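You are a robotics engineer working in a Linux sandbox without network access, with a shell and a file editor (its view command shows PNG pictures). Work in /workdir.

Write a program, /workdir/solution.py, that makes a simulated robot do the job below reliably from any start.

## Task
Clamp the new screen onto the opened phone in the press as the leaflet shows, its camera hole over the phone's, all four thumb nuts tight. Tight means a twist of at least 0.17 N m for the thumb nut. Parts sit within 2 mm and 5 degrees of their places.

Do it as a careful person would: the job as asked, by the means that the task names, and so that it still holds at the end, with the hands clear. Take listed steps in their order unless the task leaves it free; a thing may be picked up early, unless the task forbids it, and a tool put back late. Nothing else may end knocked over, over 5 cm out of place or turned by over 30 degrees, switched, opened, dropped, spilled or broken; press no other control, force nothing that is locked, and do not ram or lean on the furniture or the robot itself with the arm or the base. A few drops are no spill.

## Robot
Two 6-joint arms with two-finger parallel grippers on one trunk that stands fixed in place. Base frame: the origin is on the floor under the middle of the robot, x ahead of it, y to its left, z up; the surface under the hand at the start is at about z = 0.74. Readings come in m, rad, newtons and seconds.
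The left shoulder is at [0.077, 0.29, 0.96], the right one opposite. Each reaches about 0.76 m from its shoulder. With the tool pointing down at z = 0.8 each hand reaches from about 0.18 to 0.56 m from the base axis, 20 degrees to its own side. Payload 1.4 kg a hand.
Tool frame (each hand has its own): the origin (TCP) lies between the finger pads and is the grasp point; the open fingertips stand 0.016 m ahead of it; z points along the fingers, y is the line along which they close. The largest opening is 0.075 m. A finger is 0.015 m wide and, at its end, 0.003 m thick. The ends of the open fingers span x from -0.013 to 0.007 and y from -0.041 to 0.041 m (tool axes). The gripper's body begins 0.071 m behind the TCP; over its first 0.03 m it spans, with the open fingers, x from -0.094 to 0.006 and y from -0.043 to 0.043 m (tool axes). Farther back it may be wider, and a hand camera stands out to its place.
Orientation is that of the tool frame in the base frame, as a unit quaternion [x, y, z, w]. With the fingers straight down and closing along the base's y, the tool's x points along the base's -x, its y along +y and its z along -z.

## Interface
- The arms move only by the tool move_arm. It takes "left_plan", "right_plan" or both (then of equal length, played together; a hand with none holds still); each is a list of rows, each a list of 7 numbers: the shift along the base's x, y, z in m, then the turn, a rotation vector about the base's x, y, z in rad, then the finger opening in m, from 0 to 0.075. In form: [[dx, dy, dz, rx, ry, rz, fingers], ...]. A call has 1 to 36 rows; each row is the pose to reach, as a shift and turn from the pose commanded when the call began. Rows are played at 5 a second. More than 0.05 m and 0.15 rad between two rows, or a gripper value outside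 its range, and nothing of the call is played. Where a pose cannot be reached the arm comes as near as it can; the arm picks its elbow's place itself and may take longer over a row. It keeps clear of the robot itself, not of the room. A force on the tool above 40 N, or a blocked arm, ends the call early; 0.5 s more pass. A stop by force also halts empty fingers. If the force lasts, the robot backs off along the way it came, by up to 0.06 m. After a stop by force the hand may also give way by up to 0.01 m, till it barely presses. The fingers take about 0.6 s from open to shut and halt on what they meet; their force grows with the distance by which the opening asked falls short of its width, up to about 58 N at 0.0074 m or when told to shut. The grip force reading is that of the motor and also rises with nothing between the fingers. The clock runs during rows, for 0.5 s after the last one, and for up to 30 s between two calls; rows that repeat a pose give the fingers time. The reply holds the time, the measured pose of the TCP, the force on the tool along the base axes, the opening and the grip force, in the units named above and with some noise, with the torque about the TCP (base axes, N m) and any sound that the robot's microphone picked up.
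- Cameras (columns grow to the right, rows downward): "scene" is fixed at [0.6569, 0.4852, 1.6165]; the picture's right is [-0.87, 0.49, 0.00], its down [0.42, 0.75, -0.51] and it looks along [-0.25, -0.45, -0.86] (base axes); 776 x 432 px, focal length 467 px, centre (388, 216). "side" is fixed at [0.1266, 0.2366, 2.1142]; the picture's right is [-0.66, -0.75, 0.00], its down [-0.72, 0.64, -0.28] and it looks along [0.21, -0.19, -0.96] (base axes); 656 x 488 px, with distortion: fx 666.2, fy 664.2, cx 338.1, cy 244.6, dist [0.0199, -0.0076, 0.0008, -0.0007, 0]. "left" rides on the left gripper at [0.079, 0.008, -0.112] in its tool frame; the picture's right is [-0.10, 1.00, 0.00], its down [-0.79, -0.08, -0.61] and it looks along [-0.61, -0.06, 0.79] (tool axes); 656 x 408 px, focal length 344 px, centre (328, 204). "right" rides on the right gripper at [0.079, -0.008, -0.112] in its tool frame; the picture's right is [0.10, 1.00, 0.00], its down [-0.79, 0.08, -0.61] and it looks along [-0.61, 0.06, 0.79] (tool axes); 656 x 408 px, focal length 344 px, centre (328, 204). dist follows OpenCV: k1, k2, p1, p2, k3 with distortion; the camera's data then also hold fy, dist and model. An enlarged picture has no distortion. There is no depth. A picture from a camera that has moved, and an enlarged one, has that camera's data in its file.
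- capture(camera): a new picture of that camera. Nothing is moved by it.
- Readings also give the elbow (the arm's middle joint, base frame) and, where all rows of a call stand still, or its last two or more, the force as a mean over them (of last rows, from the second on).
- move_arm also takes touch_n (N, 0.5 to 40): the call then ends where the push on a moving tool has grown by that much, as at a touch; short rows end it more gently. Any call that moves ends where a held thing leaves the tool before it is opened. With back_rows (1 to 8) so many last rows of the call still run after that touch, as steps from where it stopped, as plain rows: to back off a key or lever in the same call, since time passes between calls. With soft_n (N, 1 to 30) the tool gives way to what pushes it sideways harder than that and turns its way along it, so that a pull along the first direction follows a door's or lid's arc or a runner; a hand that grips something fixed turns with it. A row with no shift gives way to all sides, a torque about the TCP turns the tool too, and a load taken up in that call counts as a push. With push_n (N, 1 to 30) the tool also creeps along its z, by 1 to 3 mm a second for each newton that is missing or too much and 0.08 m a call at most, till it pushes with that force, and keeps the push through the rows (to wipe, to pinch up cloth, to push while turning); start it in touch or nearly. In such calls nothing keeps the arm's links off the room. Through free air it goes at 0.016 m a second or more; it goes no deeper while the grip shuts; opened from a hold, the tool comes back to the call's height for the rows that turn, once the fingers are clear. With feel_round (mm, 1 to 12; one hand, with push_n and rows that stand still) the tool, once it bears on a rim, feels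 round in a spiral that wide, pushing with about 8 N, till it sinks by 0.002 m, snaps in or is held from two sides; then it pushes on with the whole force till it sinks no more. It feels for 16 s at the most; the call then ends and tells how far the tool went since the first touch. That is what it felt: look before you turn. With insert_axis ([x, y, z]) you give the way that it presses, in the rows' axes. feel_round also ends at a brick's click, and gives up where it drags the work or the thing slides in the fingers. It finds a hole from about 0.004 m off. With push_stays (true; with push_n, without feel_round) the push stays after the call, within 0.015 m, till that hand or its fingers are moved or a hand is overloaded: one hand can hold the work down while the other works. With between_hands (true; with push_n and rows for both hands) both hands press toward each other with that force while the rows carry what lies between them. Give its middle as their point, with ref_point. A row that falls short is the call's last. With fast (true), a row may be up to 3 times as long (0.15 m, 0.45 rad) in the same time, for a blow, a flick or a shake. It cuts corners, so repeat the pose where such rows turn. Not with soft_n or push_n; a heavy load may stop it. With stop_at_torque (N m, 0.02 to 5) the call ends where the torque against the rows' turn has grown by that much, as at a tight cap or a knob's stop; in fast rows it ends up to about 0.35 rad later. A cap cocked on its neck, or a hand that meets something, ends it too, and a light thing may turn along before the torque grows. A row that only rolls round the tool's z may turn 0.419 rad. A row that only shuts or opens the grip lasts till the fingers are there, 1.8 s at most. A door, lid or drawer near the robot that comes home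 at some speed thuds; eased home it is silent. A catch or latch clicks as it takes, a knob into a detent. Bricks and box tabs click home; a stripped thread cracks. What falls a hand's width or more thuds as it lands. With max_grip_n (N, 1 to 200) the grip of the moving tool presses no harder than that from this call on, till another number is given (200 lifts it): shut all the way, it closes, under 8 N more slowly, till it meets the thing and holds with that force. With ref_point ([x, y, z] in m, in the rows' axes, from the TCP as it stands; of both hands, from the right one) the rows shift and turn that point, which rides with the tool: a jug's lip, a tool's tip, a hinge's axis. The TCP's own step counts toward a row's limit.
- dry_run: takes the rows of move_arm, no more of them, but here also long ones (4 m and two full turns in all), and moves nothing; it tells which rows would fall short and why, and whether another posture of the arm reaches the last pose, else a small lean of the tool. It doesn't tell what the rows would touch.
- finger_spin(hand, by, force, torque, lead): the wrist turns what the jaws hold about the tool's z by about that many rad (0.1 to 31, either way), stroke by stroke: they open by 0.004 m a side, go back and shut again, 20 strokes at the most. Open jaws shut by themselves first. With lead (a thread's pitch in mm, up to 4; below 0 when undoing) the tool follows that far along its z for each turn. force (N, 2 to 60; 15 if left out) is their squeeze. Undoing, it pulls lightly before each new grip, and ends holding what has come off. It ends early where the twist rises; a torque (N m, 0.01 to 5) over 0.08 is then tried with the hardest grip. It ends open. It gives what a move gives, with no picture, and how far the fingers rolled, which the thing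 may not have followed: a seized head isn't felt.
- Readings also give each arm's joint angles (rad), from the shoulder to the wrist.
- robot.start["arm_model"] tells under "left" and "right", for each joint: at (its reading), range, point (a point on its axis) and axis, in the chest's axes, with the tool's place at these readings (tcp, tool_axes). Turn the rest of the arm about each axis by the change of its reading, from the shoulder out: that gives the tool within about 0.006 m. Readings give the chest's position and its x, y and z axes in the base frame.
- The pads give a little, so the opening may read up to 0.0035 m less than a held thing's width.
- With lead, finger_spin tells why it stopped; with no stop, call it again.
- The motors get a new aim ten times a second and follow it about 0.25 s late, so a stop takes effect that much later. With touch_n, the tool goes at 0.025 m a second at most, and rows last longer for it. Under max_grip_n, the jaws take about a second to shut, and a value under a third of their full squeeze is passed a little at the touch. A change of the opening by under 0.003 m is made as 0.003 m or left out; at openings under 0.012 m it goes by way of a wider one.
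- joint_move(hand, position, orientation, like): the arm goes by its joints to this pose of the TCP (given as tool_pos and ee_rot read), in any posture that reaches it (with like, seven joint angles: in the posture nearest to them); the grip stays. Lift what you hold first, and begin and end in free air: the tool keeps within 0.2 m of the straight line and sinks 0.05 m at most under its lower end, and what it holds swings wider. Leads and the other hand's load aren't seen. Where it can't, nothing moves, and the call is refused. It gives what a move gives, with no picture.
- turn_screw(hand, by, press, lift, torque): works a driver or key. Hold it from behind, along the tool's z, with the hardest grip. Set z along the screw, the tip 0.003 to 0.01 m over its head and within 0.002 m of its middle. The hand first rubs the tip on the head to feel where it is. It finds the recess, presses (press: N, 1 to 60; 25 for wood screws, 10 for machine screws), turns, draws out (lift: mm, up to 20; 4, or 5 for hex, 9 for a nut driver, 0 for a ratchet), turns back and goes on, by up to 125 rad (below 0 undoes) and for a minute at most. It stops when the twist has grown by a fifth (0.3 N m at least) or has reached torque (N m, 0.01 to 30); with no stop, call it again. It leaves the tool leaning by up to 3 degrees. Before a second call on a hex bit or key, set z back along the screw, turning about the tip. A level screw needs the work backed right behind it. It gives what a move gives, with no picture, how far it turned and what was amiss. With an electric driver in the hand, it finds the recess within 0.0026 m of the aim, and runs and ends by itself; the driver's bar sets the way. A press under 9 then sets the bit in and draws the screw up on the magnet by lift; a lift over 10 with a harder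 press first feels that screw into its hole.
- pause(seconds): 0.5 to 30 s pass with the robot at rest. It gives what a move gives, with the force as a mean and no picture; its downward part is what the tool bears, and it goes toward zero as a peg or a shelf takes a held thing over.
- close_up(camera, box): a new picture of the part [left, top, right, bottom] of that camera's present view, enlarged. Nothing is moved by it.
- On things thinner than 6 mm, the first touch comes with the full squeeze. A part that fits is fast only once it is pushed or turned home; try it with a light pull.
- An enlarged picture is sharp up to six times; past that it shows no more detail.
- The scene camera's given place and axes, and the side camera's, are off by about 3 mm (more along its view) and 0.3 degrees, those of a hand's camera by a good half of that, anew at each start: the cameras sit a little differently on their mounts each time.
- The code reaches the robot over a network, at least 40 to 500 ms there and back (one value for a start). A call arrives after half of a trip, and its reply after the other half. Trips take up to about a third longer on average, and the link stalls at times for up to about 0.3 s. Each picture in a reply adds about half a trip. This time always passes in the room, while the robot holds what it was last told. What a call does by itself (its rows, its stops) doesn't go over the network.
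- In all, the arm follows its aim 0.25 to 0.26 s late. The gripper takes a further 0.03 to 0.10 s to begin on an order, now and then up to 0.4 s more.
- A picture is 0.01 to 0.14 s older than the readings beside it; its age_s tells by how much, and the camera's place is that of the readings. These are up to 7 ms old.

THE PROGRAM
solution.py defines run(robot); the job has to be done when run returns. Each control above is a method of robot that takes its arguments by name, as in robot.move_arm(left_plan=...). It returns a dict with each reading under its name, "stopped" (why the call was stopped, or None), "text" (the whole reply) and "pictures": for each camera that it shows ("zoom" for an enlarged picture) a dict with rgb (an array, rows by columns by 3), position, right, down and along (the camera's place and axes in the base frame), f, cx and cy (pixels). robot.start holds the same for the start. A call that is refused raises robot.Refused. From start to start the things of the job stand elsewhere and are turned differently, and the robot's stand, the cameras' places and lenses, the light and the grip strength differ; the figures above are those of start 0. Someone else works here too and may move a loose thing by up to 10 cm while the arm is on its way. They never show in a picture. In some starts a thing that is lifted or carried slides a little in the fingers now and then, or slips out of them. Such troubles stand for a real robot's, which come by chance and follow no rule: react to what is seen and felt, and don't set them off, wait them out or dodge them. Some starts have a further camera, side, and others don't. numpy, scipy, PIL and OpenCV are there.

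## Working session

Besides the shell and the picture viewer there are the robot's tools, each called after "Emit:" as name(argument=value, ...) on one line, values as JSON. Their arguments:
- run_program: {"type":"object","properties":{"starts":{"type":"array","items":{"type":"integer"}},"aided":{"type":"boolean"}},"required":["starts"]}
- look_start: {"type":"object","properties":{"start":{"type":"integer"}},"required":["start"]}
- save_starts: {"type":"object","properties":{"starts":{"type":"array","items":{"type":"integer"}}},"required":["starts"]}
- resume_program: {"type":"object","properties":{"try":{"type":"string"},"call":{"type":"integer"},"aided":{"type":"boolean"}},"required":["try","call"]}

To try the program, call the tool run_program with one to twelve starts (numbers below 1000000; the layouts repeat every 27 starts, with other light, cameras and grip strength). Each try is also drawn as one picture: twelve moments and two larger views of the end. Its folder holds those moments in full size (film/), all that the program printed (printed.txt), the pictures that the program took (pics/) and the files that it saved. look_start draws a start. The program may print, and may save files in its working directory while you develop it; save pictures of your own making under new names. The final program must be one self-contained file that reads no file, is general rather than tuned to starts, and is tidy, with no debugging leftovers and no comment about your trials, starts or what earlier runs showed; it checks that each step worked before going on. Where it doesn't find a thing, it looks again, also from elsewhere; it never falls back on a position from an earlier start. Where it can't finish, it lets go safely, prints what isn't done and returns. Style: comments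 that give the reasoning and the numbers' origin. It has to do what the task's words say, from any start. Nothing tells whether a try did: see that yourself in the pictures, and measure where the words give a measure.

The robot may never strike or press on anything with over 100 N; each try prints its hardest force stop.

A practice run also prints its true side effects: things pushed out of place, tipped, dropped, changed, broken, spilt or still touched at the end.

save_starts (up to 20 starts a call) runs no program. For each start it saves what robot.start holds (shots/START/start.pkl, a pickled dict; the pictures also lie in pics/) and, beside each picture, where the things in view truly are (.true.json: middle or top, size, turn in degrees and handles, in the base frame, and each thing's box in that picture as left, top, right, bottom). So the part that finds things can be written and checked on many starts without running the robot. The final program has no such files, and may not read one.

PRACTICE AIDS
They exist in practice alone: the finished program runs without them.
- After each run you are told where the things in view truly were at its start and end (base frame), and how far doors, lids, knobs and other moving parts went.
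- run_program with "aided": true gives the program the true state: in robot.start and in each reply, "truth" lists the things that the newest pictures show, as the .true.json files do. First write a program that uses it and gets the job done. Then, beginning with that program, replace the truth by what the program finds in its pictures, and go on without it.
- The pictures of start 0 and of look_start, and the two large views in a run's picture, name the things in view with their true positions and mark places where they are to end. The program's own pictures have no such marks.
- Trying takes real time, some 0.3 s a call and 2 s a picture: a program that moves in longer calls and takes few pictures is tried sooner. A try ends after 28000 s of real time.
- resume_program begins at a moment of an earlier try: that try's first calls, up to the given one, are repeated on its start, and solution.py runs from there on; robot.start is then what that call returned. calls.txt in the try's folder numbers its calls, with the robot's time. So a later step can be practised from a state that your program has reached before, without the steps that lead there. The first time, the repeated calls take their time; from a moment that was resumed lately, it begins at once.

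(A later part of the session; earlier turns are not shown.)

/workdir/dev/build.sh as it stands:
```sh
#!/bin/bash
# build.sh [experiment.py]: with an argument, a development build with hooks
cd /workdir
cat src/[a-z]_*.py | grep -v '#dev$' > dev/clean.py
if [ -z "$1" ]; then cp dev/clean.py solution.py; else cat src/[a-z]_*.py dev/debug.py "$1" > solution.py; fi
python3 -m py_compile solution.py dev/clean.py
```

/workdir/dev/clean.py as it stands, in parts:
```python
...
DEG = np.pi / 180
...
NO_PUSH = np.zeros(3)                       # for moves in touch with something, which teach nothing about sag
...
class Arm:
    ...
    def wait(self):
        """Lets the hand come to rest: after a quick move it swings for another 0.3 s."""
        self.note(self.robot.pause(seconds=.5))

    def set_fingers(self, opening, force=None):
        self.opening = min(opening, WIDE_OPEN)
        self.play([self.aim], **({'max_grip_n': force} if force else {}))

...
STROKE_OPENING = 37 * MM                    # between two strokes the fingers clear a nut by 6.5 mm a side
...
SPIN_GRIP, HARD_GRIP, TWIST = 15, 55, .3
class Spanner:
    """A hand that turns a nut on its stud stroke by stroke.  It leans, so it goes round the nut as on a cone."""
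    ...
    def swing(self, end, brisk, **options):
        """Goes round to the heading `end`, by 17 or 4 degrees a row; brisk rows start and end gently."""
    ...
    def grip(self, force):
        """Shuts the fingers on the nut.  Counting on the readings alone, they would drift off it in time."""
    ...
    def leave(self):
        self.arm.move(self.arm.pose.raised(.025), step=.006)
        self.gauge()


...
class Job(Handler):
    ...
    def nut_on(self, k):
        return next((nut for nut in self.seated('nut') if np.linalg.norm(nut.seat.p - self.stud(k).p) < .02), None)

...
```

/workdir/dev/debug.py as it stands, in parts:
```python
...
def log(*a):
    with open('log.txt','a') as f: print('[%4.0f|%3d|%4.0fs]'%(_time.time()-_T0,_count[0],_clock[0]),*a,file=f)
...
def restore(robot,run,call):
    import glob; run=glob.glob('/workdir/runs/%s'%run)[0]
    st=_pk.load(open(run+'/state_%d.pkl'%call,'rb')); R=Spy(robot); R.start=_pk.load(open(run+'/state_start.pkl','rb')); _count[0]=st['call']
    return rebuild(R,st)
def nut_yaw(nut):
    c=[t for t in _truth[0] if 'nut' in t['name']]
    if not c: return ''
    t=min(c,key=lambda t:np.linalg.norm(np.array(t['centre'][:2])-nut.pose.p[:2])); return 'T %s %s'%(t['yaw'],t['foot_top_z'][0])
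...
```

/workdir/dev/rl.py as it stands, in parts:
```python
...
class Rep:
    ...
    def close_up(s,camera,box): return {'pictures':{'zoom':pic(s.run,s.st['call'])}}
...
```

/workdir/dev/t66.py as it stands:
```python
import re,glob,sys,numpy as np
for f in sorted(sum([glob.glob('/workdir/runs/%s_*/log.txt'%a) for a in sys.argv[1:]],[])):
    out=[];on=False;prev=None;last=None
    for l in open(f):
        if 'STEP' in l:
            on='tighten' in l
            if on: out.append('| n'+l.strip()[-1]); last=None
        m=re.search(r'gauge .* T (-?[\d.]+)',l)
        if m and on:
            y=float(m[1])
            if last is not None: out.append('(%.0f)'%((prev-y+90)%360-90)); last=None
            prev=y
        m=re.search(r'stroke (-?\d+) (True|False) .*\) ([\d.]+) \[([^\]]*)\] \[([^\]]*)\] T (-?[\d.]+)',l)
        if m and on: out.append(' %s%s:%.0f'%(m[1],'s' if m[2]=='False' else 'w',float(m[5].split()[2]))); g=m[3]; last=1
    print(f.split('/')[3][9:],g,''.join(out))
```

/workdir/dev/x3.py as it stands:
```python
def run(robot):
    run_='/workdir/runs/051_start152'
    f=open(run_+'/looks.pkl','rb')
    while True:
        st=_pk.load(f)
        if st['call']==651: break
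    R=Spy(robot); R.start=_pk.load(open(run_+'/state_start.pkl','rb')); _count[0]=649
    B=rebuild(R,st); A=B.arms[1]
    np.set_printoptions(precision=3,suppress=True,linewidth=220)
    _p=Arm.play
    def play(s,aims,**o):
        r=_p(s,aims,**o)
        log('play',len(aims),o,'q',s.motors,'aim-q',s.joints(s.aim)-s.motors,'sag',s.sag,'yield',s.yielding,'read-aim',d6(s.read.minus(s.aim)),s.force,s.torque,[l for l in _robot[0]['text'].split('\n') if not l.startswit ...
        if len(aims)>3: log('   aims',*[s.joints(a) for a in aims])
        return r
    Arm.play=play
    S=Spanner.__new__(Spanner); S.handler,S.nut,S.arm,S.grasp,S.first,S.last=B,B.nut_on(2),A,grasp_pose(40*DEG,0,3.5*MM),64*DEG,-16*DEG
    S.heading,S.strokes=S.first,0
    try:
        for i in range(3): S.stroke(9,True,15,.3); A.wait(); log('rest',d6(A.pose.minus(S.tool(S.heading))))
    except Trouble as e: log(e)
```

Emit:
run_program(starts=[220,229,235,245,246,248,251,255], aided=true)

```text
start 220: the program ran to its end; ended at 2469 s after 1267 calls; force stops 0; side effects: none; picture: runs/055_start220/film.png
truly, at the start (base frame, m): red press pad middle [0.526, -0.24, 0.748], turned -84.0 degrees; gold opened phone middle [0.477, 0.195, 0.748], turned -93.0 degrees; white-rimmed screen middle [0.446, 0.247, 0.754], turned -159.0 degrees; clear press plate middle [0.514, -0.133, 0.762], turned -84.0 degrees; thumb nut middle [0.407, -0.102, 0.751], turned -84.0 degrees; thumb nut middle [0.412, -0.154, 0.751], turned -84.0 degrees; thumb nut middle [0.418, -0.206, 0.751], turned -84.0 degrees; thumb nut middle [0.423, -0.257, 0.751], turned -84.0 degrees; blue parts tray middle [0.494, -0.171, 0.745], turned -84.0 degrees; screen press bed middle [0.51, 0.04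, 0.769], turned -90.0 degrees; blue parts tray middle [0.479, 0.241, 0.745], turned -93.0 degrees
truly, at the end (base frame, m): red press pad middle [0.51, 0.04, 0.758], turned -90.0 degrees; gold opened phone middle [0.51, 0.04, 0.766], turned -90.0 degrees; white-rimmed screen middle [0.509, 0.04, 0.772], turned -90.0 degrees; clear press plate middle [0.509, 0.04, 0.792], turned -90.0 degrees; thumb nut middle [0.468, -0.01, 0.793], turned -107.0 degrees; thumb nut middle [0.552, 0.09, 0.793], turned -126.0 degrees; thumb nut middle [0.552, -0.01, 0.793], turned -119.0 degrees; thumb nut middle [0.468, 0.09, 0.793], turned -101.0 degrees; blue parts tray middle [0.479, 0.241, 0.745], turned -93.0 degrees
The screen is clamped on; all four nuts hold against 0.3 N m.

start 229: the program ran to its end; ended at 2618 s after 1707 calls; force stops 0; side effects: none; picture: runs/055_start229/film.png
truly, at the start (base frame, m): red press pad middle [0.611, -0.236, 0.748], turned -89.0 degrees; gold opened phone middle [0.586, 0.225, 0.748], turned -102.0 degrees; white-rimmed screen middle [0.541, 0.328, 0.752], turned 123.0 degrees; clear press plate middle [0.61, -0.128, 0.762], turned -89.0 degrees; thumb nut middle [0.505, -0.087, 0.751], turned -89.0 degrees; thumb nut middle [0.506, -0.139, 0.751], turned -89.0 degrees; thumb nut middle [0.506, -0.191, 0.751], turned -89.0 degrees; thumb nut middle [0.507, -0.243, 0.751], turned -89.0 degrees; screen press bed middle [0.61, 0.04, 0.769], turned -90.0 degrees; blue parts tray middle [0.595, 0.27, 0.745], turned -102.0 degrees; blue parts tray middle [0.585, -0.165, 0.745], turned -89.0 degrees
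truly, at the end (base frame, m): red press pad middle [0.61, 0.04, 0.758], turned 90.0 degrees; gold opened phone middle [0.609, 0.04, 0.766], turned -90.0 degrees; white-rimmed screen middle [0.61, 0.04, 0.772], turned -90.0 degrees; clear press plate middle [0.61, 0.039, 0.792], turned -90.0 degrees; thumb nut middle [0.567, -0.01, 0.793], turned -141.0 degrees; thumb nut middle [0.652, 0.09, 0.793], turned -128.0 degrees; thumb nut middle [0.651, -0.01, 0.793], turned -148.0 degrees; thumb nut middle [0.568, 0.09, 0.793], turned -80.0 degrees
The screen is clamped on; all four nuts hold against 0.3 N m.

start 235: the program ran to its end; ended at 2377 s after 1400 calls; force stops 0; side effects: none; picture: runs/055_start235/film.png
truly, at the start (base frame, m): red press pad middle [0.521, -0.247, 0.748], turned -99.0 degrees; gold opened phone middle [0.461, 0.221, 0.748], turned -89.0 degrees; white-rimmed screen middle [0.476, 0.246, 0.754], turned -42.0 degrees; clear press plate middle [0.538, -0.14, 0.762], turned -99.0 degrees; thumb nut middle [0.441, -0.083, 0.751], turned -99.0 degrees; thumb nut middle [0.433, -0.134, 0.751], turned -99.0 degrees; thumb nut middle [0.426, -0.185, 0.751], turned -99.0 degrees; thumb nut middle [0.418, -0.237, 0.751], turned -99.0 degrees; blue parts tray middle [0.508, -0.172, 0.745], turned -99.0 degrees; screen press bed middle [0.51, 0.04, 0.769], turned -90.0 degrees; blue parts tray middle [0.461, 0.267, 0.745], turned -89.0 degrees
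truly, at the end (base frame, m): red press pad middle [0.509, 0.04, 0.758], turned -90.0 degrees; gold opened phone middle [0.509, 0.04, 0.766], turned -90.0 degrees; white-rimmed screen middle [0.509, 0.04, 0.772], turned -90.0 degrees; clear press plate middle [0.509, 0.04, 0.792], turned -90.0 degrees; thumb nut middle [0.467, -0.01, 0.793], turned -139.0 degrees; thumb nut middle [0.551, -0.01, 0.793], turned -132.0 degrees; thumb nut middle [0.552, 0.09, 0.793], turned -152.0 degrees; thumb nut middle [0.468, 0.09, 0.793], turned -121.0 degrees; blue parts tray middle [0.461, 0.267, 0.745], turned -89.0 degrees
Trouble in laying in the phone: the left arm stopped: stopped in row 6 (left hand): the held thing left the tool; the commanded pose is now the measured one.
Trouble in setting on nut 2: the right arm stopped: stopped in row 6 (right hand): the held thing left the tool; the commanded pose is now the measured one.
Trouble in setting on nut 2: the right camera does not show the nut where it was.
The screen is clamped on; all four nuts hold against 0.3 N m.

start 245: the program ran to its end; ended at 1740 s after 1275 calls; force stops 0; side effects: none; picture: runs/055_start245/film.png
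truly, at the start (base frame, m): red press pad middle [0.535, -0.342, 0.748], turned -90.0 degrees; gold opened phone middle [0.451, 0.125, 0.748], turned -96.0 degrees; white-rimmed screen middle [0.514, 0.229, 0.752], turned 155.0 degrees; clear press plate middle [0.535, -0.234, 0.762], turned -90.0 degrees; thumb nut middle [0.431, -0.192, 0.751], turned -90.0 degrees; thumb nut middle [0.431, -0.244, 0.751], turned -90.0 degrees; thumb nut middle [0.431, -0.296, 0.751], turned -90.0 degrees; thumb nut middle [0.431, -0.348, 0.751], turned -90.0 degrees; blue parts tray middle [0.51, -0.27, 0.745], turned -90.0 degrees; blue parts tray middle [0.455, 0.17, 0.745], turned -96.0 degrees; screen press bed middle [0.51, -0.06, 0.769], turned -90.0 degrees; screen press leaflet middle [0.741, -0.114, 0.873], turned -92.0 degrees
truly, at the end (base frame, m): red press pad middle [0.51, -0.06, 0.758], turned -90.0 degrees; gold opened phone middle [0.51, -0.06, 0.766], turned -90.0 degrees; white-rimmed screen middle [0.509, -0.06, 0.772], turned -90.0 degrees; clear press plate middle [0.509, -0.06, 0.792], turned -90.0 degrees; thumb nut middle [0.552, -0.01, 0.793], turned -145.0 degrees; thumb nut middle [0.468, -0.11, 0.793], turned -118.0 degrees; thumb nut middle [0.552, -0.11, 0.793], turned -120.0 degrees; thumb nut middle [0.468, -0.01, 0.793], turned -100.0 degrees; blue parts tray middle [0.51, -0.27, 0.745], turned -90.0 degrees; blue parts tray middle [0.457, 0.169, 0.745], turned -96.0 degrees
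The screen is clamped on; all four nuts hold against 0.3 N m.

start 246: the program ran to its end; ended at 2123 s after 1451 calls; force stops 0; side effects: none; picture: runs/055_start246/film.png
truly, at the start (base frame, m): red press pad middle [0.535, -0.342, 0.748], turned -90.0 degrees; gold opened phone middle [0.526, 0.129, 0.748], turned -72.0 degrees; white-rimmed screen middle [0.482, 0.157, 0.754], turned 24.0 degrees; clear press plate middle [0.535, -0.234, 0.762], turned -90.0 degrees; thumb nut middle [0.431, -0.192, 0.751], turned -90.0 degrees; thumb nut middle [0.431, -0.244, 0.751], turned -90.0 degrees; thumb nut middle [0.431, -0.296, 0.751], turned -90.0 degrees; thumb nut middle [0.431, -0.348, 0.751], turned -90.0 degrees; blue parts tray middle [0.51, -0.27, 0.745], turned -90.0 degrees; screen press bed middle [0.51, -0.06, 0.769], turned -90.0 degrees; blue parts tray middle [0.512, 0.173, 0.745], turned -72.0 degrees
truly, at the end (base frame, m): red press pad middle [0.51, -0.06, 0.758], turned -90.0 degrees; gold opened phone middle [0.509, -0.06, 0.766], turned -90.0 degrees; white-rimmed screen middle [0.51, -0.06, 0.772], turned -90.0 degrees; clear press plate middle [0.51, -0.06, 0.792], turned -90.0 degrees; thumb nut middle [0.552, -0.01, 0.793], turned -150.0 degrees; thumb nut middle [0.468, -0.11, 0.793], turned -106.0 degrees; thumb nut middle [0.468, -0.01, 0.793], turned -113.0 degrees; thumb nut middle [0.552, -0.11, 0.793], turned -121.0 degrees; blue parts tray middle [0.51, -0.27, 0.745], turned -90.0 degrees
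The screen is clamped on; all four nuts hold against 0.3 N m.

start 248: the program ran to its end; ended at 2250 s after 1345 calls; force stops 0; side effects: none; picture: runs/055_start248/film.png
truly, at the start (base frame, m): red press pad middle [0.564, -0.246, 0.748], turned -93.0 degrees; gold opened phone middle [0.57, 0.196, 0.748], turned -89.0 degrees; white-rimmed screen middle [0.612, 0.316, 0.752], turned -69.0 degrees; clear press plate middle [0.569, -0.138, 0.762], turned -93.0 degrees; thumb nut middle [0.468, -0.091, 0.751], turned -93.0 degrees; thumb nut middle [0.465, -0.143, 0.751], turned -93.0 degrees; thumb nut middle [0.462, -0.195, 0.751], turned -93.0 degrees; thumb nut middle [0.46, -0.247, 0.751], turned -93.0 degrees; screen press bed middle [0.56, 0.04, 0.769], turned -90.0 degrees; blue parts tray middle [0.569, 0.242, 0.745], turned -89.0 degrees
truly, at the end (base frame, m): red press pad middle [0.56, 0.04, 0.758], turned -90.0 degrees; gold opened phone middle [0.56, 0.04, 0.766], turned -90.0 degrees; white-rimmed screen middle [0.56, 0.04, 0.772], turned -90.0 degrees; clear press plate middle [0.559, 0.04, 0.792], turned -90.0 degrees; thumb nut middle [0.518, -0.01, 0.793], turned -136.0 degrees; thumb nut middle [0.518, 0.09, 0.793], turned 165.0 degrees; thumb nut middle [0.602, -0.01, 0.793], turned -119.0 degrees; thumb nut middle [0.602, 0.09, 0.793], turned -126.0 degrees
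The screen is clamped on; all four nuts hold against 0.3 N m.

start 251: the program ran to its end; ended at 2732 s after 1664 calls; force stops 0; side effects: none; picture: runs/055_start251/film.png
truly, at the start (base frame, m): red press pad middle [0.594, -0.197, 0.748], turned -81.0 degrees; gold opened phone middle [0.556, 0.295, 0.748], turned -85.0 degrees; white-rimmed screen middle [0.587, 0.273, 0.754], turned -51.0 degrees; clear press plate middle [0.577, -0.091, 0.762], turned -81.0 degrees; thumb nut middle [0.468, -0.066, 0.751], turned -81.0 degrees; thumb nut middle [0.476, -0.117, 0.751], turned -81.0 degrees; thumb nut middle [0.484, -0.168, 0.751], turned -81.0 degrees; thumb nut middle [0.492, -0.22, 0.751], turned -81.0 degrees; screen press bed middle [0.56, 0.09, 0.769], turned -90.0 degrees; blue parts tray middle [0.552, 0.341, 0.745], turned -85.0 degrees; blue parts tray middle [0.558, -0.13, 0.745], turned -81.0 degrees
truly, at the end (base frame, m): red press pad middle [0.559, 0.091, 0.758], turned 90.0 degrees; gold opened phone middle [0.56, 0.09, 0.766], turned -90.0 degrees; white-rimmed screen middle [0.56, 0.09, 0.772], turned -90.0 degrees; clear press plate middle [0.559, 0.091, 0.792], turned 90.0 degrees; thumb nut middle [0.602, 0.14, 0.793], turned -126.0 degrees; thumb nut middle [0.518, 0.04, 0.793], turned -118.0 degrees; thumb nut middle [0.518, 0.14, 0.793], turned 107.0 degrees; thumb nut middle [0.602, 0.04, 0.793], turned -111.0 degrees; blue parts tray middle [0.552, 0.341, 0.745], turned -85.0 degrees
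Trouble in laying in the phone: the left arm stopped: stopped in row 7 (left hand): the held thing left the tool; the commanded pose is now the measured one.
The screen is clamped on; all four nuts hold against 0.3 N m.

start 255: the program ran to its end; ended at 2366 s after 1477 calls; force stops 0; side effects: none; picture: runs/055_start255/film.png
truly, at the start (base frame, m): red press pad middle [0.568, -0.244, 0.748], turned -97.0 degrees; gold opened phone middle [0.529, 0.232, 0.748], turned -116.0 degrees; white-rimmed screen middle [0.582, 0.29, 0.753], turned -10.0 degrees; clear press plate middle [0.581, -0.137, 0.762], turned -97.0 degrees; thumb nut middle [0.483, -0.083, 0.751], turned -97.0 degrees; thumb nut middle [0.476, -0.135, 0.751], turned -97.0 degrees; thumb nut middle [0.47, -0.186, 0.751], turned -97.0 degrees; thumb nut middle [0.464, -0.238, 0.751], turned -97.0 degrees; screen press bed middle [0.56, 0.04, 0.769], turned -90.0 degrees
truly, at the end (base frame, m): red press pad middle [0.56, 0.04, 0.758], turned -90.0 degrees; gold opened phone middle [0.56, 0.041, 0.766], turned -90.0 degrees; white-rimmed screen middle [0.56, 0.04, 0.772], turned -90.0 degrees; clear press plate middle [0.56, 0.04, 0.792], turned -90.0 degrees; thumb nut middle [0.518, 0.09, 0.793], turned -117.0 degrees; thumb nut middle [0.602, -0.01, 0.793], turned -122.0 degrees; thumb nut middle [0.518, -0.01, 0.793], turned -129.0 degrees; thumb nut middle [0.602, 0.09, 0.793], turned -88.0 degrees
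Trouble in laying in the phone: the fingers did not close on the screen.
Trouble in laying in the phone: the left arm stopped: stopped in row 7 (left hand): the held thing left the tool; the commanded pose is now the measured one.
The screen is clamped on; all four nuts hold against 0.3 N m.
```

```bash
cd /workdir; grep -h POST runs/055_*/log.txt | cut -d']' -f2- ; python3 dev/t66.py 055; grep "plan screen" runs/055_start220/log.txt runs/055_start235/log.txt
```

```text
 POST nut 4 left free [0, 3, 0] grip -2 (0) 1:16(0) 2:31(0) 3:30(1) 4:33(1) 6:36(2) 8:41(3) 10:44(4)
 POST nut 1 left free [3, 0, 3] grip 0 (0) 1:9(0) 2:19(0) 3:21(0) 4:26(1) 6:32(1) 8:35(1) 10:41(2) 12:41(3) 15:46(4)
 POST nut 3 right free [0, -1, 1] grip -2 (0) 1:14(0) 2:9(1) 3:23(1) 4:20(1) 6:14(1) 8:16(1) 10:17(1) 12:20(2) 15:27(2) 18:36(3) 21:36(5) 24:43(7)
 POST nut 2 right free [1, 6, 4] grip -6 (0) 1:8(1) 2:10(1) 3:7(1) 4:12(1) 6:11(2) 8:18(2) 10:21(3) 12:21(4) 15:19(6)
 POST nut 4 left free [-2, 3, 4] grip -2 (0) 1:15(0) 2:14(0) 3:19(0) 4:17(1) 6:19(1) 8:14(1) 10:18(2) 12:15(2) 15:20(2) 18:27(3) 21:30(5) 24:36(7)
 POST nut 1 left free [2, 3, 1] grip -1 (0) 1:5(0) 2:0(0) 3:18(0) 4:20(0) 6:20(0) 8:25(1) 10:30(1) 12:40(1) 15:40(2) 18:41(2) 21:42(3) 24:29(3)
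 POST nut 3 right free [3, 0, -1] grip 2 (0) 1:27(0) 2:39(0) 3:40(0) 4:37(1) 6:36(1) 8:37(1) 10:38(2) 12:37(2) 15:32(2) 18:31(2) 21:25(3) 24:20(3)
 POST nut 2 right free [-3, -1, 6] grip -9 (0) 1:11(0) 2:10(0) 3:25(1) 4:19(1) 6:20(2) 8:26(3) 10:30(5) 12:30(6)
 POST nut 4 left free [1, 2, 2] grip 0 (0) 1:11(0) 2:23(0) 3:27(1) 4:29(2) 6:28(3) 8:27(3) 10:27(4) 12:23(4) 15:17(4) 18:13(5) 21:14(5) 24:16(5)
 POST nut 1 left free [-1, 3, 4] grip -3 (0) 1:10(0) 2:21(0) 3:26(0) 4:29(0) 6:40(1) 8:36(1) 10:43(2)
 POST nut 3 right free [-1, 1, 2] grip 7 (0) 1:19(0) 2:25(0) 3:27(1) 4:25(2) 6:35(3) 8:36(4) 10:34(5) 12:29(5) 15:29(6)
 POST nut 2 right free [-2, -1, 0] grip -8 (0) 1:14(0) 2:12(0) 3:8(0) 4:11(0) 6:14(0) 8:19(0) 10:23(0) 12:25(1) 15:29(3) 18:38(5) 21:40(7)
 POST nut 4 right free [2, 1, -1] grip -8 (0) 1:17(0) 2:19(0) 3:23(0) 4:25(1) 6:31(1) 8:32(2) 10:37(3) 12:44(5)
 POST nut 1 right free [-1, -1, 2] grip -7 (0) 1:13(0) 2:17(0) 3:15(0) 4:10(0) 6:14(0) 8:23(0) 10:25(0) 12:21(2) 15:6(6)
 POST nut 3 right free [4, -1, 2] grip -4 (0) 1:14(0) 2:20(0) 3:20(0) 4:24(1) 6:22(1) 8:29(2) 10:31(3) 12:37(4) 15:36(6)
 POST nut 2 right free [3, 0, -1] grip -4 (0) 1:17(0) 2:22(0) 3:20(1) 4:21(1) 6:19(1) 8:14(2) 10:19(2) 12:18(2) 15:21(3) 18:32(5) 21:33(7)
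 POST nut 4 right free [4, -4, -1] grip -6 (0) 1:5(0) 2:19(1) 3:21(1) 4:21(1) 6:18(2) 8:17(2) 10:15(2) 12:10(2) 15:7(2) 18:20(2) 21:29(4) 24:33(6)
 POST nut 1 right free [1, 6, -4] grip 4 (0) 1:21(0) 2:25(0) 3:29(0) 4:25(0) 6:33(0) 8:29(0) 10:24(0) 12:17(0) 15:7(0) 18:7(0) 21:24(0) 24:34(0)
 POST nut 3 right free [1, 1, 2] grip -6 (0) 1:4(0) 2:5(0) 3:5(0) 4:11(0) 6:22(0) 8:20(1) 10:29(1) 12:33(3) 15:32(5) 18:34(7)
 POST nut 2 right free [2, -3, 0] grip 3 (0) 1:13(0) 2:16(0) 3:22(0) 4:33(1) 6:31(2) 8:32(3) 10:42(5) 12:40(6)
 POST nut 4 left free [0, 3, -1] grip -1 (0) 1:15(0) 2:14(0) 3:17(0) 4:17(0) 6:29(1) 8:28(2) 10:30(3) 12:33(4) 15:39(6)
 POST nut 1 left free [5, 0, 6] grip -3 (0) 1:16(0) 2:19(0) 3:18(0) 4:16(0) 6:24(0) 8:32(1) 10:37(1) 12:32(2) 15:36(2) 18:33(3) 21:27(4) 24:24(4)
 POST nut 3 right free [3, 3, 1] grip -8 (0) 1:11(0) 2:18(0) 3:17(0) 4:18(0) 6:18(1) 8:9(1) 10:9(1) 12:9(1) 15:25(1) 18:17(1) 21:23(2) 24:29(3)
 POST nut 2 right free [1, 1, -2] grip -2 (0) 1:3(0) 2:0(0) 3:7(0) 4:11(0) 6:20(1) 8:17(1) 10:19(2) 12:25(3) 15:30(5) 18:42(7)
 POST nut 4 left free [6, 3, 1] grip -5 (0) 1:8(0) 2:14(0) 3:13(0) 4:9(0) 6:11(0) 8:18(0) 10:20(0) 12:29(1) 15:32(2) 18:40(4) 21:41(6)
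 POST nut 1 left free [2, 5, 2] grip -1 (0) 1:17(0) 2:19(0) 3:25(0) 4:17(0) 6:17(0) 8:14(0) 10:7(0) 12:9(0) 15:25(0) 18:34(0) 21:39(1) 24:44(1)
 POST nut 3 left free [0, 2, 0] grip -1 (0) 1:8(0) 2:0(0) 3:4(0) 4:6(0) 6:15(0) 8:21(0) 10:25(1) 12:22(3) 15:33(5) 18:31(7)
 POST nut 2 left free [3, 7, 3] grip -2 (0) 1:3(0) 2:8(0) 3:15(1) 4:21(1) 6:17(2) 8:10(2) 10:8(2) 12:16(2) 15:15(3) 18:20(3) 21:24(5) 24:30(8)
 POST nut 4 left free [0, 0, 2] grip 0 (0) 1:12(0) 2:21(0) 3:18(1) 4:20(1) 6:17(1) 8:18(2) 10:13(2) 12:12(2) 15:18(2) 18:22(2) 21:28(4) 24:35(6)
 POST nut 1 left free [-1, -1, 3] grip 9 (0) 1:21(0) 2:36(0) 3:37(0) 4:39(1) 6:37(1) 8:34(2) 10:37(2) 12:31(2) 15:28(3) 18:27(3) 21:25(3) 24:9(3)
 POST nut 3 right free [1, -2, 5] grip -2 (0) 1:14(0) 2:12(0) 3:13(0) 4:14(0) 6:10(1) 8:6(1) 10:5(1) 12:1(1) 15:16(1) 18:14(2) 21:18(4) 24:23(6)
 POST nut 2 right free [2, 2, 2] grip 1 (0) 1:5(1) 2:3(2) 3:0(3) 4:4(3) 6:2(6)
220 57.5 | n1 72w:4(72) 71w:12(69) 11s:-3(11) 9s:-2(9)| n2 71w:22(72) 53s:-2(46) 2s:-8(5)| n3 72w:6(72) 61s:-1(52) 4s:-6(2)| n4 72w:7(73) 70w:18(67) 5s:-8(5) 2s:-5(4)| n1 2s:-14(0) 3s:-5(0)| n2 5s:-5(4) 6s:-6(4)| n3 13s:-9(8) 13s:-11(1)| n4 1s:-9(2) 1s:-5(1)| n1 3s:-8(0) 3s:-7(0)| n2 6s:-3(2) 6s:1(1)| n3 13s:-6(0) 3s:-10(-1)| n4 1s:-4(0) 1s:-4(1)
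229 53.8 | n1 64w:3(64) 64w:7(62) 38s:-3(31) 8s:-6(0)| n2 71w:5(69) 46s:-8(46) 7s:-3(0)| n3 40w:0(39) 40w:5(40) 40w:14(41) 15s:-7(6) 5s:-11(5)| n4 71w:5(71) 60s:-5(59) 4s:-6(3)| n1 8s:-2(0) 7s:-14(0)| n2 15s:-4(9) 3s:-5(3)| n3 2s:-4(4) 2s:-9(3)| n4 2s:-10(0) 2s:-6(1)| n1 9s:-7(0) 7s:-9(0)| n2 6s:-3(6) 3s:-9(4)| n3 1s:-8(2) 30w:0(30) 1s:-9(-1) 1s:-13(0)| n4 1s:-9(-1) 2s:-8(-1)| n1 5s:-14(0) 6s:-8(0)| n2 2s:-5(2) 2s:-4(1)
235 58.2 | n1 72w:5(72) 71w:20(70) 30s:-3(19) 2s:-8(1)| n2 71w:14(71) 53s:-3(50) 7s:2(7)| n3 72w:0(71) 53s:-3(52) 13s:-5(2)| n4 72w:8(72) 70w:22(67) 13s:-1(3) 15s:-7(1)| n1 3s:-3(0) 3s:-5(0)| n2 14s:-1(16) 7s:-2(0)| n3 15s:-7(2) 18s:-3(3)| n4 3s:-5(-1) 16s:0(2)| n1 3s:0(0) 2s:-7(0)| n2 9s:-6(0) 8s:-8(1)| n3 3s:-3(4) 2s:-4(2)| n4 2s:-3(-1) 19s:-3(4)
245 60.0 | n1 72w:6(72) 71w:12(71) 12s:-2(13) 7s:-2(2)| n2 71w:16(71) 38s:-1(37) 8s:-2(8)| n3 72w:3(71) 58s:1(57) 4s:-2(4)| n4 72w:4(72) 69s:-6(68) 6s:-6(6)| n1 8s:-8(0) 6s:-1(0)| n2 8s:-2(9) 5s:-4(2)| n3 3s:-5(0) 3s:-9(0)| n4 3s:-4(4) 2s:-11(0)| n1 8s:-6(0) 7s:-7(0)| n2 5s:-6(1) 11s:-5(3)| n3 5s:-4(2) 4s:-3(-1)| n4 2s:-4(1) 3s:-9(0)
246 59.6 | n1 72w:5(72) 71w:6(71) 27s:-4(28) 3s:-3(5)| n2 71w:16(68) 58s:0(46) 3s:-4(3)| n3 72w:1(72) 71w:21(64) 27s:-4(14) 5s:-2(5)| n4 72w:3(71) 71w:19(72) 12s:-6(4) 14s:-4(2)| n1 2s:-10(0) 1s:-8(0)| n2 18s:-6(17) 3s:-3(3)| n3 3s:-5(1) 4s:-6(1)| n4 16s:-11(2) 2s:-9(-2)| n1 2s:-3(0) 21s:2(0)| n2 5s:-1(6) 2s:-3(2)| n3 5s:-2(1) 5s:-4(0)| n4 16s:-3(2) 3s:-7(-2)
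248 58.5 | n1 72w:1(71) 72w:4(73) 67s:-4(52) 5s:-4(5)| n2 71w:10(72) 54s:-7(48) 3s:-3(5)| n3 72w:0(72) 48s:0(50) 15s:-10(1)| n4 72w:4(71) 72w:4(74) 71w:11(68) 6s:-5(6) 6s:-2(6)| n1 5s:-3(0) 4s:-5(1)| n2 5s:-4(6) 5s:-4(1)| n3 16s:-8(1) 2s:-12(-2)| n4 2s:-5(3) 2s:-5(2)| n1 4s:-4(0) 4s:-5(0)| n2 6s:-3(1) 6s:-8(1)| n3 16s:-2(2) 2s:-5(-1)| n4 3s:-7(0) 3s:-6(1)
251 54.9 | n1 72w:-2(74) 71w:-1(68) 17s:-2(16) 5s:0(1)| n2 71w:12(71) 57s:-3(49) 5s:-1(6)| n3 72w:5(72) 66s:1(52) 5s:-5(0)| n4 7s:-1(7) 5s:-7(1)| n1 12s:-4(1) 13s:-3(0)| n2 8s:-2(7) 11s:-6(1)| n3 5s:-5(0) 7s:-3(1)| n4 5s:-2(0) 4s:0(0)| n1 13s:-6(0) 13s:-7(0)| n2 12s:-6(1) 13s:-4(1)| n3 6s:-4(0) 6s:-5(1)| n4 10s:1(3) 7s:-3(0)
255 54.8 | n1 72w:5(71) 72w:14(72) 23s:-11(13) 2s:6(3)| n2 71w:20(70) 48s:8(49) 14s:3(0)| n3 72w:3(71) 49s:-1(50) 14s:-4(3)| n4 72w:9(72) 70w:23(70) 12s:-2(3)| n1 1s:-3(0) 1s:-5(0)| n2 19s:-8(5) 2s:-6(5)| n3 13s:0(0) 15s:-6(1)| n4 13s:-5(1) 12s:-2(0)| n1 1s:-2(0) 1s:2(0)| n2 2s:-3(4) 1s:-3(2)| n3 14s:-7(0) 2s:-10(-1)| n4 14s:-4(0) 14s:0(1)
runs/055_start220/log.txt:[ 243|100| 168s] plan screen l lean  8 along   0 hd  -69 c 0.0 o72 -> (0.31 0.12  -60) c 0.0 o72
runs/055_start220/log.txt:[ 467|192| 333s] plan screen l lean 20 along   0 hd  -60 c 0.0 o72 -> (0.51 0.04    0) c 0.2 o72
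runs/055_start235/log.txt:[ 231|102| 146s] plan screen l lean  8 along   0 hd   48 c 0.0 o72 -> (0.31 0.12  -60) c 0.0 o72
runs/055_start235/log.txt:[ 532|231| 347s] plan screen l lean 20 along   0 hd  -60 c 0.0 o72 -> (0.51 0.05    0) c 0.2 o72
```

```bash
cd /workdir && for r in runs/055_*; do echo $r $(grep -m1 "STEP tightening nut 1" $r/log.txt | cut -c1-20) $(grep "strokes " $r/log.txt | tail -4 | cut -d']' -f2-); done; sed -n '/^def restore/,/^def /p' dev/debug.py; ls dev/*.py | tr '\n' ' '; grep -n "running down nut 4" -A22 runs/055_start251/log.txt | grep -E "STEP|gauge|stroke" | cut -c1-200 | head -40; tail -22 runs/055_start255/log.txt | cut -c1-200
```

```text
runs/055_start220 [2162|705|1484s] STE strokes left lean 12 (8.0 -64.0) strokes left lean 24 (16.0 -56.0) strokes right lean 32 (64.0 -8.0) strokes right lean 20 (72.0 0.0)
runs/055_start229 [2880|1031|1698s] ST strokes left lean 28 (16.0 -56.0) strokes left lean 44 (16.0 -48.0) strokes right lean 48 (48.0 8.0) strokes right lean 36 (64.0 -8.0)
runs/055_start235 [2332|827|1504s] STE strokes left lean 12 (8.0 -64.0) strokes left lean 20 (16.0 -56.0) strokes right lean 28 (64.0 -8.0) strokes right lean 16 (72.0 0.0)
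runs/055_start245 [1760|717|1099s] STE strokes right lean 16 (72.0 0.0) strokes right lean 28 (64.0 -8.0) strokes right lean 20 (56.0 -16.0) strokes right lean 12 (64.0 -8.0)
runs/055_start246 [2247|874|1370s] STE strokes right lean 16 (72.0 0.0) strokes right lean 28 (64.0 -8.0) strokes right lean 20 (56.0 -16.0) strokes right lean 12 (64.0 -8.0)
runs/055_start248 [2135|751|1385s] STE strokes left lean 20 (8.0 -64.0) strokes left lean 32 (16.0 -56.0) strokes right lean 40 (64.0 -8.0) strokes right lean 24 (72.0 0.0)
runs/055_start251 [2968|1087|1878s] ST strokes left lean 16 (16.0 -56.0) strokes left lean 28 (24.0 -48.0) strokes left lean 36 (8.0 -64.0) strokes left lean 20 (8.0 -64.0)
runs/055_start255 [2394|883|1526s] STE strokes left lean 16 (8.0 -64.0) strokes left lean 32 (16.0 -56.0) strokes right lean 40 (64.0 -8.0) strokes right lean 24 (72.0 0.0)
def restore(robot,run,call):
    import glob; run=glob.glob('/workdir/runs/%s'%run)[0]
    st=_pk.load(open(run+'/state_%d.pkl'%call,'rb')); R=Spy(robot); R.start=_pk.load(open(run+'/state_start.pkl','rb')); _count[0]=st['call']
    return rebuild(R,st)
def nut_yaw(nut):
dev/an1.py dev/an10.py dev/an11.py dev/an12.py dev/an2.py dev/an3.py dev/an4.py dev/an5.py dev/an6.py dev/an7.py dev/an8.py dev/an9.py dev/base.py dev/cal.py dev/cat2.py dev/cl1.py dev/clean.py dev/debug.py dev/drop.py dev/ed.py dev/flip.py dev/full.py dev/kin.py dev/lib.py dev/mont.py dev/only.py dev/p1.py dev/p2.py dev/p3.py dev/p4.py dev/plot.py dev/post.py dev/pres1.py dev/pres2.py dev/pres3.py dev/pres4.py dev/rl.py dev/slips.py dev/summ.py dev/sv.py dev/t1.py dev/t10.py dev/t2.py dev/t3.py dev/t4.py dev/t5.py dev/t6.py dev/t60.py dev/t61.py dev/t62.py dev/t63.py dev/t64.py dev/t65.py dev/t66.py dev/t7.py dev/t70.py dev/t71.py dev/t8.py dev/t9.py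 dev/tools.py dev/tri.py dev/v.py dev/vis.py dev/vv.py dev/x1.py dev/x10.py dev/x2.py dev/x3.py dev/x4.py dev/x5.py dev/x6.py dev/x7.py dev/x8.py dev/x9.py 377:[2633|1022|1707s] STEP running down nut 4
378-[2634|1022|1707s] strokes left lean 12 (64.0 -96.0)
380-[2645|1027|1716s]   gauge (0.2 -0.0 0.3) (52.0) T -52.0 0.792
382-[2651|1030|1722s]   gauge (-0.1 -0.0 0.6) (52.0) T -52.0 0.792
384-[2658|1033|1727s]   gauge (0.0 -0.1 0.4) (52.0) T -52.0 0.792
387-[2663|1036|1732s]   gauge (0.0 0.0 0.2) (52.0) T -52.0 0.792
388-[2678|1038|1739s]   stroke 160 True (0.1 0.6 -3.0)(0.3 0.1 0.3) end (-0.0 0.8 -3.4)(-0.3 0.7 -0.0) (23.1) 14.3 [-4.2  0.2 -0.4] [  0. -10.   7.] T 149.0 0.792
390-[2782|1056|1790s]   gauge (0.1 0.0 0.7) (49.3) T 71.0 0.79
391-[2797|1058|1797s]   stroke 159 True (0.3 1.2 0.3)(0.2 -0.0 0.1) end (-0.3 1.4 -1.7)(-0.3 0.4 -0.0) (22.8) 12.6 [-3.3  1.4  0.5] [  3. -11.   9.] T -83.0 0.789
393-[2901|1076|1848s]   gauge (-0.0 -0.0 0.8) (46.7) T -158.0 0.787
394-[2917|1078|1855s]   stroke 155 True (0.2 0.1 -0.6)(-0.0 -0.1 0.2) end (-0.5 0.6 -2.2)(-0.4 0.2 -0.0) (22.8) 14.8 [-3.1  0.8 -1. ] [-9. -9.  2.] T 46.0 0.786
396-[2968|1087|1878s]   gauge (0.0 0.0 -0.0) (46.3) T 124.0 0.786
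398-[2968|1087|1878s] STEP tightening nut 1
399-[2969|1087|1878s] strokes left lean 28 (16.0 -56.0)
[3620|1373|2253s]   gauge (0.2 -0.1 0.2) (46.0) T -116.0 0.786
[3620|1373|2253s]   strains [0.72, 0.19, 0.63]
[3637|1384|2265s] look r  all 0.86/0.61 surp (0.3 0.1 0.7)(0.1 -0.1 0.1) err (4.9 -0.0 -5.4)(-3.3 -2.0 3.3) bed:0.93 phone:0.79 scree:0.70 plate:0.98 *nut:0.89  2.7s
[3637|1384|2265s]   gauge (0.3 -0.2 -0.0) (46.0) T -116.0 0.786
[3741|1426|2302s] POST nut 3 right free [1, -2, 5] grip -2 (0) 1:14(0) 2:12(0) 3:13(0) 4:14(0) 6:10(1) 8:6(1) 10:5(1) 12:1(1) 15:16(1) 18:14(2) 21:18(4) 24:23(6)
[3745|1429|2306s] look r  all 0.77/0.56 surp (-0.3 -0.9 -0.7)(-0.1 -0.0 0.0) err (3.5 -2.4 -6.3)(-4.3 -1.2 3.3) bed:0.75 parts:0.20 phone:0.73 scree:0.73 plate:0.81 nut:0.78 *nut:0.89  2.4s
[3745|1429|2306s]   gauge (0.2 -0.2 0.1) (46.0) T -122.0 0.786
[3746|1429|2306s] strokes right lean 24 (72.0 0.0)
[3752|1433|2312s] look r  all 0.90/0.60 surp (0.5 0.4 0.8)(0.1 0.1 0.1) err (2.0 -4.8 -3.2)(-4.0 0.3 4.4) pad:0.42 bed:0.95 parts:0.94 scree:0.98 plate:0.97 nut:0.88 *nut:0.86 nut:0.85  2.6s
[3752|1433|2312s]   gauge (0.1 -0.0 0.1) (46.0) T -123.0 0.786
[3757|1436|2316s] look r  all 0.90/0.63 surp (-0.2 -0.4 -0.3)(-0.2 -0.0 0.0) err (3.7 -4.2 -3.9)(-3.9 -0.7 4.3) pad:0.31 bed:0.96 parts:0.88 scree:0.98 plate:0.97 nut:0.68 *nut:0.86 nut:0.85 nut:0.89 
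[3757|1436|2316s]   gauge (0.0 0.1 0.3) (46.0) T -123.0 0.786
[3761|1439|2320s] look r  all 0.87/0.62 surp (0.1 0.5 -0.3)(0.1 0.1 0.1) err (5.2 -2.1 -4.1)(-3.0 -1.4 4.3) bed:0.95 phone:0.87 scree:0.98 plate:0.98 *nut:0.85 nut:0.78 nut:0.78  2.4s
[3761|1439|2320s]   gauge (0.2 0.1 0.1) (46.0) T -123.0 0.786
[3761|1439|2320s]   strains [0.27, 0.18, 0.32]
[3775|1450|2332s] look r  all 0.91/0.62 surp (0.1 0.0 1.2)(0.1 -0.0 -0.0) err (5.4 -1.9 -3.0)(-2.9 -1.4 4.3) bed:0.91 phone:0.76 scree:0.99 plate:0.97 *nut:0.86 nut:0.81 nut:0.82  2.5s
[3775|1450|2332s]   gauge (0.2 -0.0 0.1) (46.0) T -123.0 0.786
[3854|1470|2352s] POST nut 2 right free [2, 2, 2] grip 1 (0) 1:5(1) 2:3(2) 3:0(3) 4:4(3) 6:2(6)
[3859|1473|2355s] look r  all 0.87/0.61 surp (-0.2 -0.8 -1.4)(-0.1 0.0 0.0) err (5.0 -3.2 -4.2)(-3.1 -1.3 4.3) bed:0.95 phone:0.88 scree:0.98 plate:0.97 nut:0.56 *nut:0.86 nut:0.81 nut:0.73  2.5s
[3859|1473|2355s]   gauge (0.2 -0.0 0.2) (46.0) T -129.0 0.786
[3869|1477|2366s] PRINT The screen is clamped on; all four nuts hold against 0.3 N m.
[3869|1477|2366s] END cpu 181
```

```bash
cd /workdir && ls runs/055_start245/state_*; cat > dev/expl.py <<'EOF'
def sweep_nut(s,k,total,step,limit=.36,sign=1):
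    S=Spanner(s,s.nut_on(k),72); a=S.arm
    def yaw():
        a.robot.close_up(camera=a.hand,box=[164,90,492,294]); return float(nut_yaw(S.nut).split()[1])
    if sign<0: S.first,S.last=S.last,S.first; S.swing(S.first,True)
    y=yaw(); turned=0; done=False
    for n in range(6):
        if n: a.opening=STROKE_OPENING; S.swing(S.first,True)
        S.grip(HARD_GRIP); a.wait(); out=['g:%d'%round(100*a.torque[2])]
        for d in np.arange(step,abs(S.first-S.last)/DEG+.1,step):
            S.swing(S.first-sign*d*DEG,False,push=NO_PUSH); a.wait(); y1=yaw(); turned+=(y-y1+180)%360-180; y=y1
            out.append('%d:%d[%d,%d](%.0f)'%(d,round(100*a.torque[2]),round(100*a.torque[0]),round(100*a.torque[1]),turned))
            done=sign*turned>=total or sign*a.torque[2]>limit
            if done: break
        log('EXP nut',k+1,*out)
        if done: break
    a.set_fingers(STROKE_OPENING); S.leave()
    log('EXP state',[(t['name'][-9:],t['yaw'],t['centre']) for t in _truth[0] if 'tray' not in t['name']])
EOF
cat dev/expl.py > dev/x3.py; cat >> dev/x3.py <<'EOF'
def run(robot):
    s=restore(robot,'055_start245',717)
    for k in (0,1,2,3): sweep_nut(s,k,260,8)
    for k in (0,1,2,3): sweep_nut(s,k,40,3,.4)
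    sweep_nut(s,2,100,8,9,-1); sweep_nut(s,3,100,8,9,-1)
    for k in (0,1): sweep_nut(s,k,40,3,.4)
EOF
dev/build.sh dev/x3.py
```

```text
runs/055_start245/state_101.pkl
runs/055_start245/state_1021.pkl
runs/055_start245/state_1047.pkl
runs/055_start245/state_193.pkl
runs/055_start245/state_242.pkl
runs/055_start245/state_296.pkl
runs/055_start245/state_340.pkl
runs/055_start245/state_376.pkl
runs/055_start245/state_417.pkl
runs/055_start245/state_44.pkl
runs/055_start245/state_452.pkl
runs/055_start245/state_52.pkl
runs/055_start245/state_535.pkl
runs/055_start245/state_594.pkl
runs/055_start245/state_656.pkl
runs/055_start245/state_717.pkl
runs/055_start245/state_752.pkl
runs/055_start245/state_784.pkl
runs/055_start245/state_816.pkl
runs/055_start245/state_846.pkl
runs/055_start245/state_870.pkl
runs/055_start245/state_895.pkl
runs/055_start245/state_920.pkl
runs/055_start245/state_944.pkl
runs/055_start245/state_971.pkl
runs/055_start245/state_996.pkl
runs/055_start245/state_start.pkl
```

Emit:
resume_program(try="055_start245", call=717, aided=true)

```text
start 245: the program ran to its end; ended at 1787 s after 749 calls; force stops 0; side effects: none; picture: runs/056_start245/film.png
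truly, at the start (base frame, m): red press pad middle [0.535, -0.342, 0.748], turned -90.0 degrees; gold opened phone middle [0.451, 0.125, 0.748], turned -96.0 degrees; white-rimmed screen middle [0.514, 0.229, 0.752], turned 155.0 degrees; clear press plate middle [0.535, -0.234, 0.762], turned -90.0 degrees; thumb nut middle [0.431, -0.192, 0.751], turned -90.0 degrees; thumb nut middle [0.431, -0.244, 0.751], turned -90.0 degrees; thumb nut middle [0.431, -0.296, 0.751], turned -90.0 degrees; thumb nut middle [0.431, -0.348, 0.751], turned -90.0 degrees; blue parts tray middle [0.51, -0.27, 0.745], turned -90.0 degrees; blue parts tray middle [0.455, 0.17, 0.745], turned -96.0 degrees; screen press bed middle [0.51, -0.06, 0.769], turned -90.0 degrees; screen press leaflet middle [0.741, -0.114, 0.873], turned -92.0 degrees
truly, at the end (base frame, m): red press pad middle [0.51, -0.061, 0.758], turned -90.0 degrees; gold opened phone middle [0.51, -0.06, 0.766], turned -90.0 degrees; white-rimmed screen middle [0.51, -0.06, 0.772], turned -90.0 degrees; clear press plate middle [0.51, -0.06, 0.792], turned -90.0 degrees; thumb nut middle [0.552, -0.01, 0.793], turned -155.0 degrees; thumb nut middle [0.468, -0.11, 0.793], turned -124.0 degrees; thumb nut middle [0.552, -0.11, 0.793], turned -25.0 degrees; thumb nut middle [0.468, -0.01, 0.793], turned 7.0 degrees; screen press bed middle [0.51, -0.06, 0.769], turned -90.0 degrees; blue parts tray middle [0.51, -0.27, 0.745], turned -90.0 degrees; screen press leaflet middle [0.741, -0.114, 0.873], turned -92.0 degrees; blue parts tray middle [0.457, 0.169, 0.745], turned -96.0 degrees
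```

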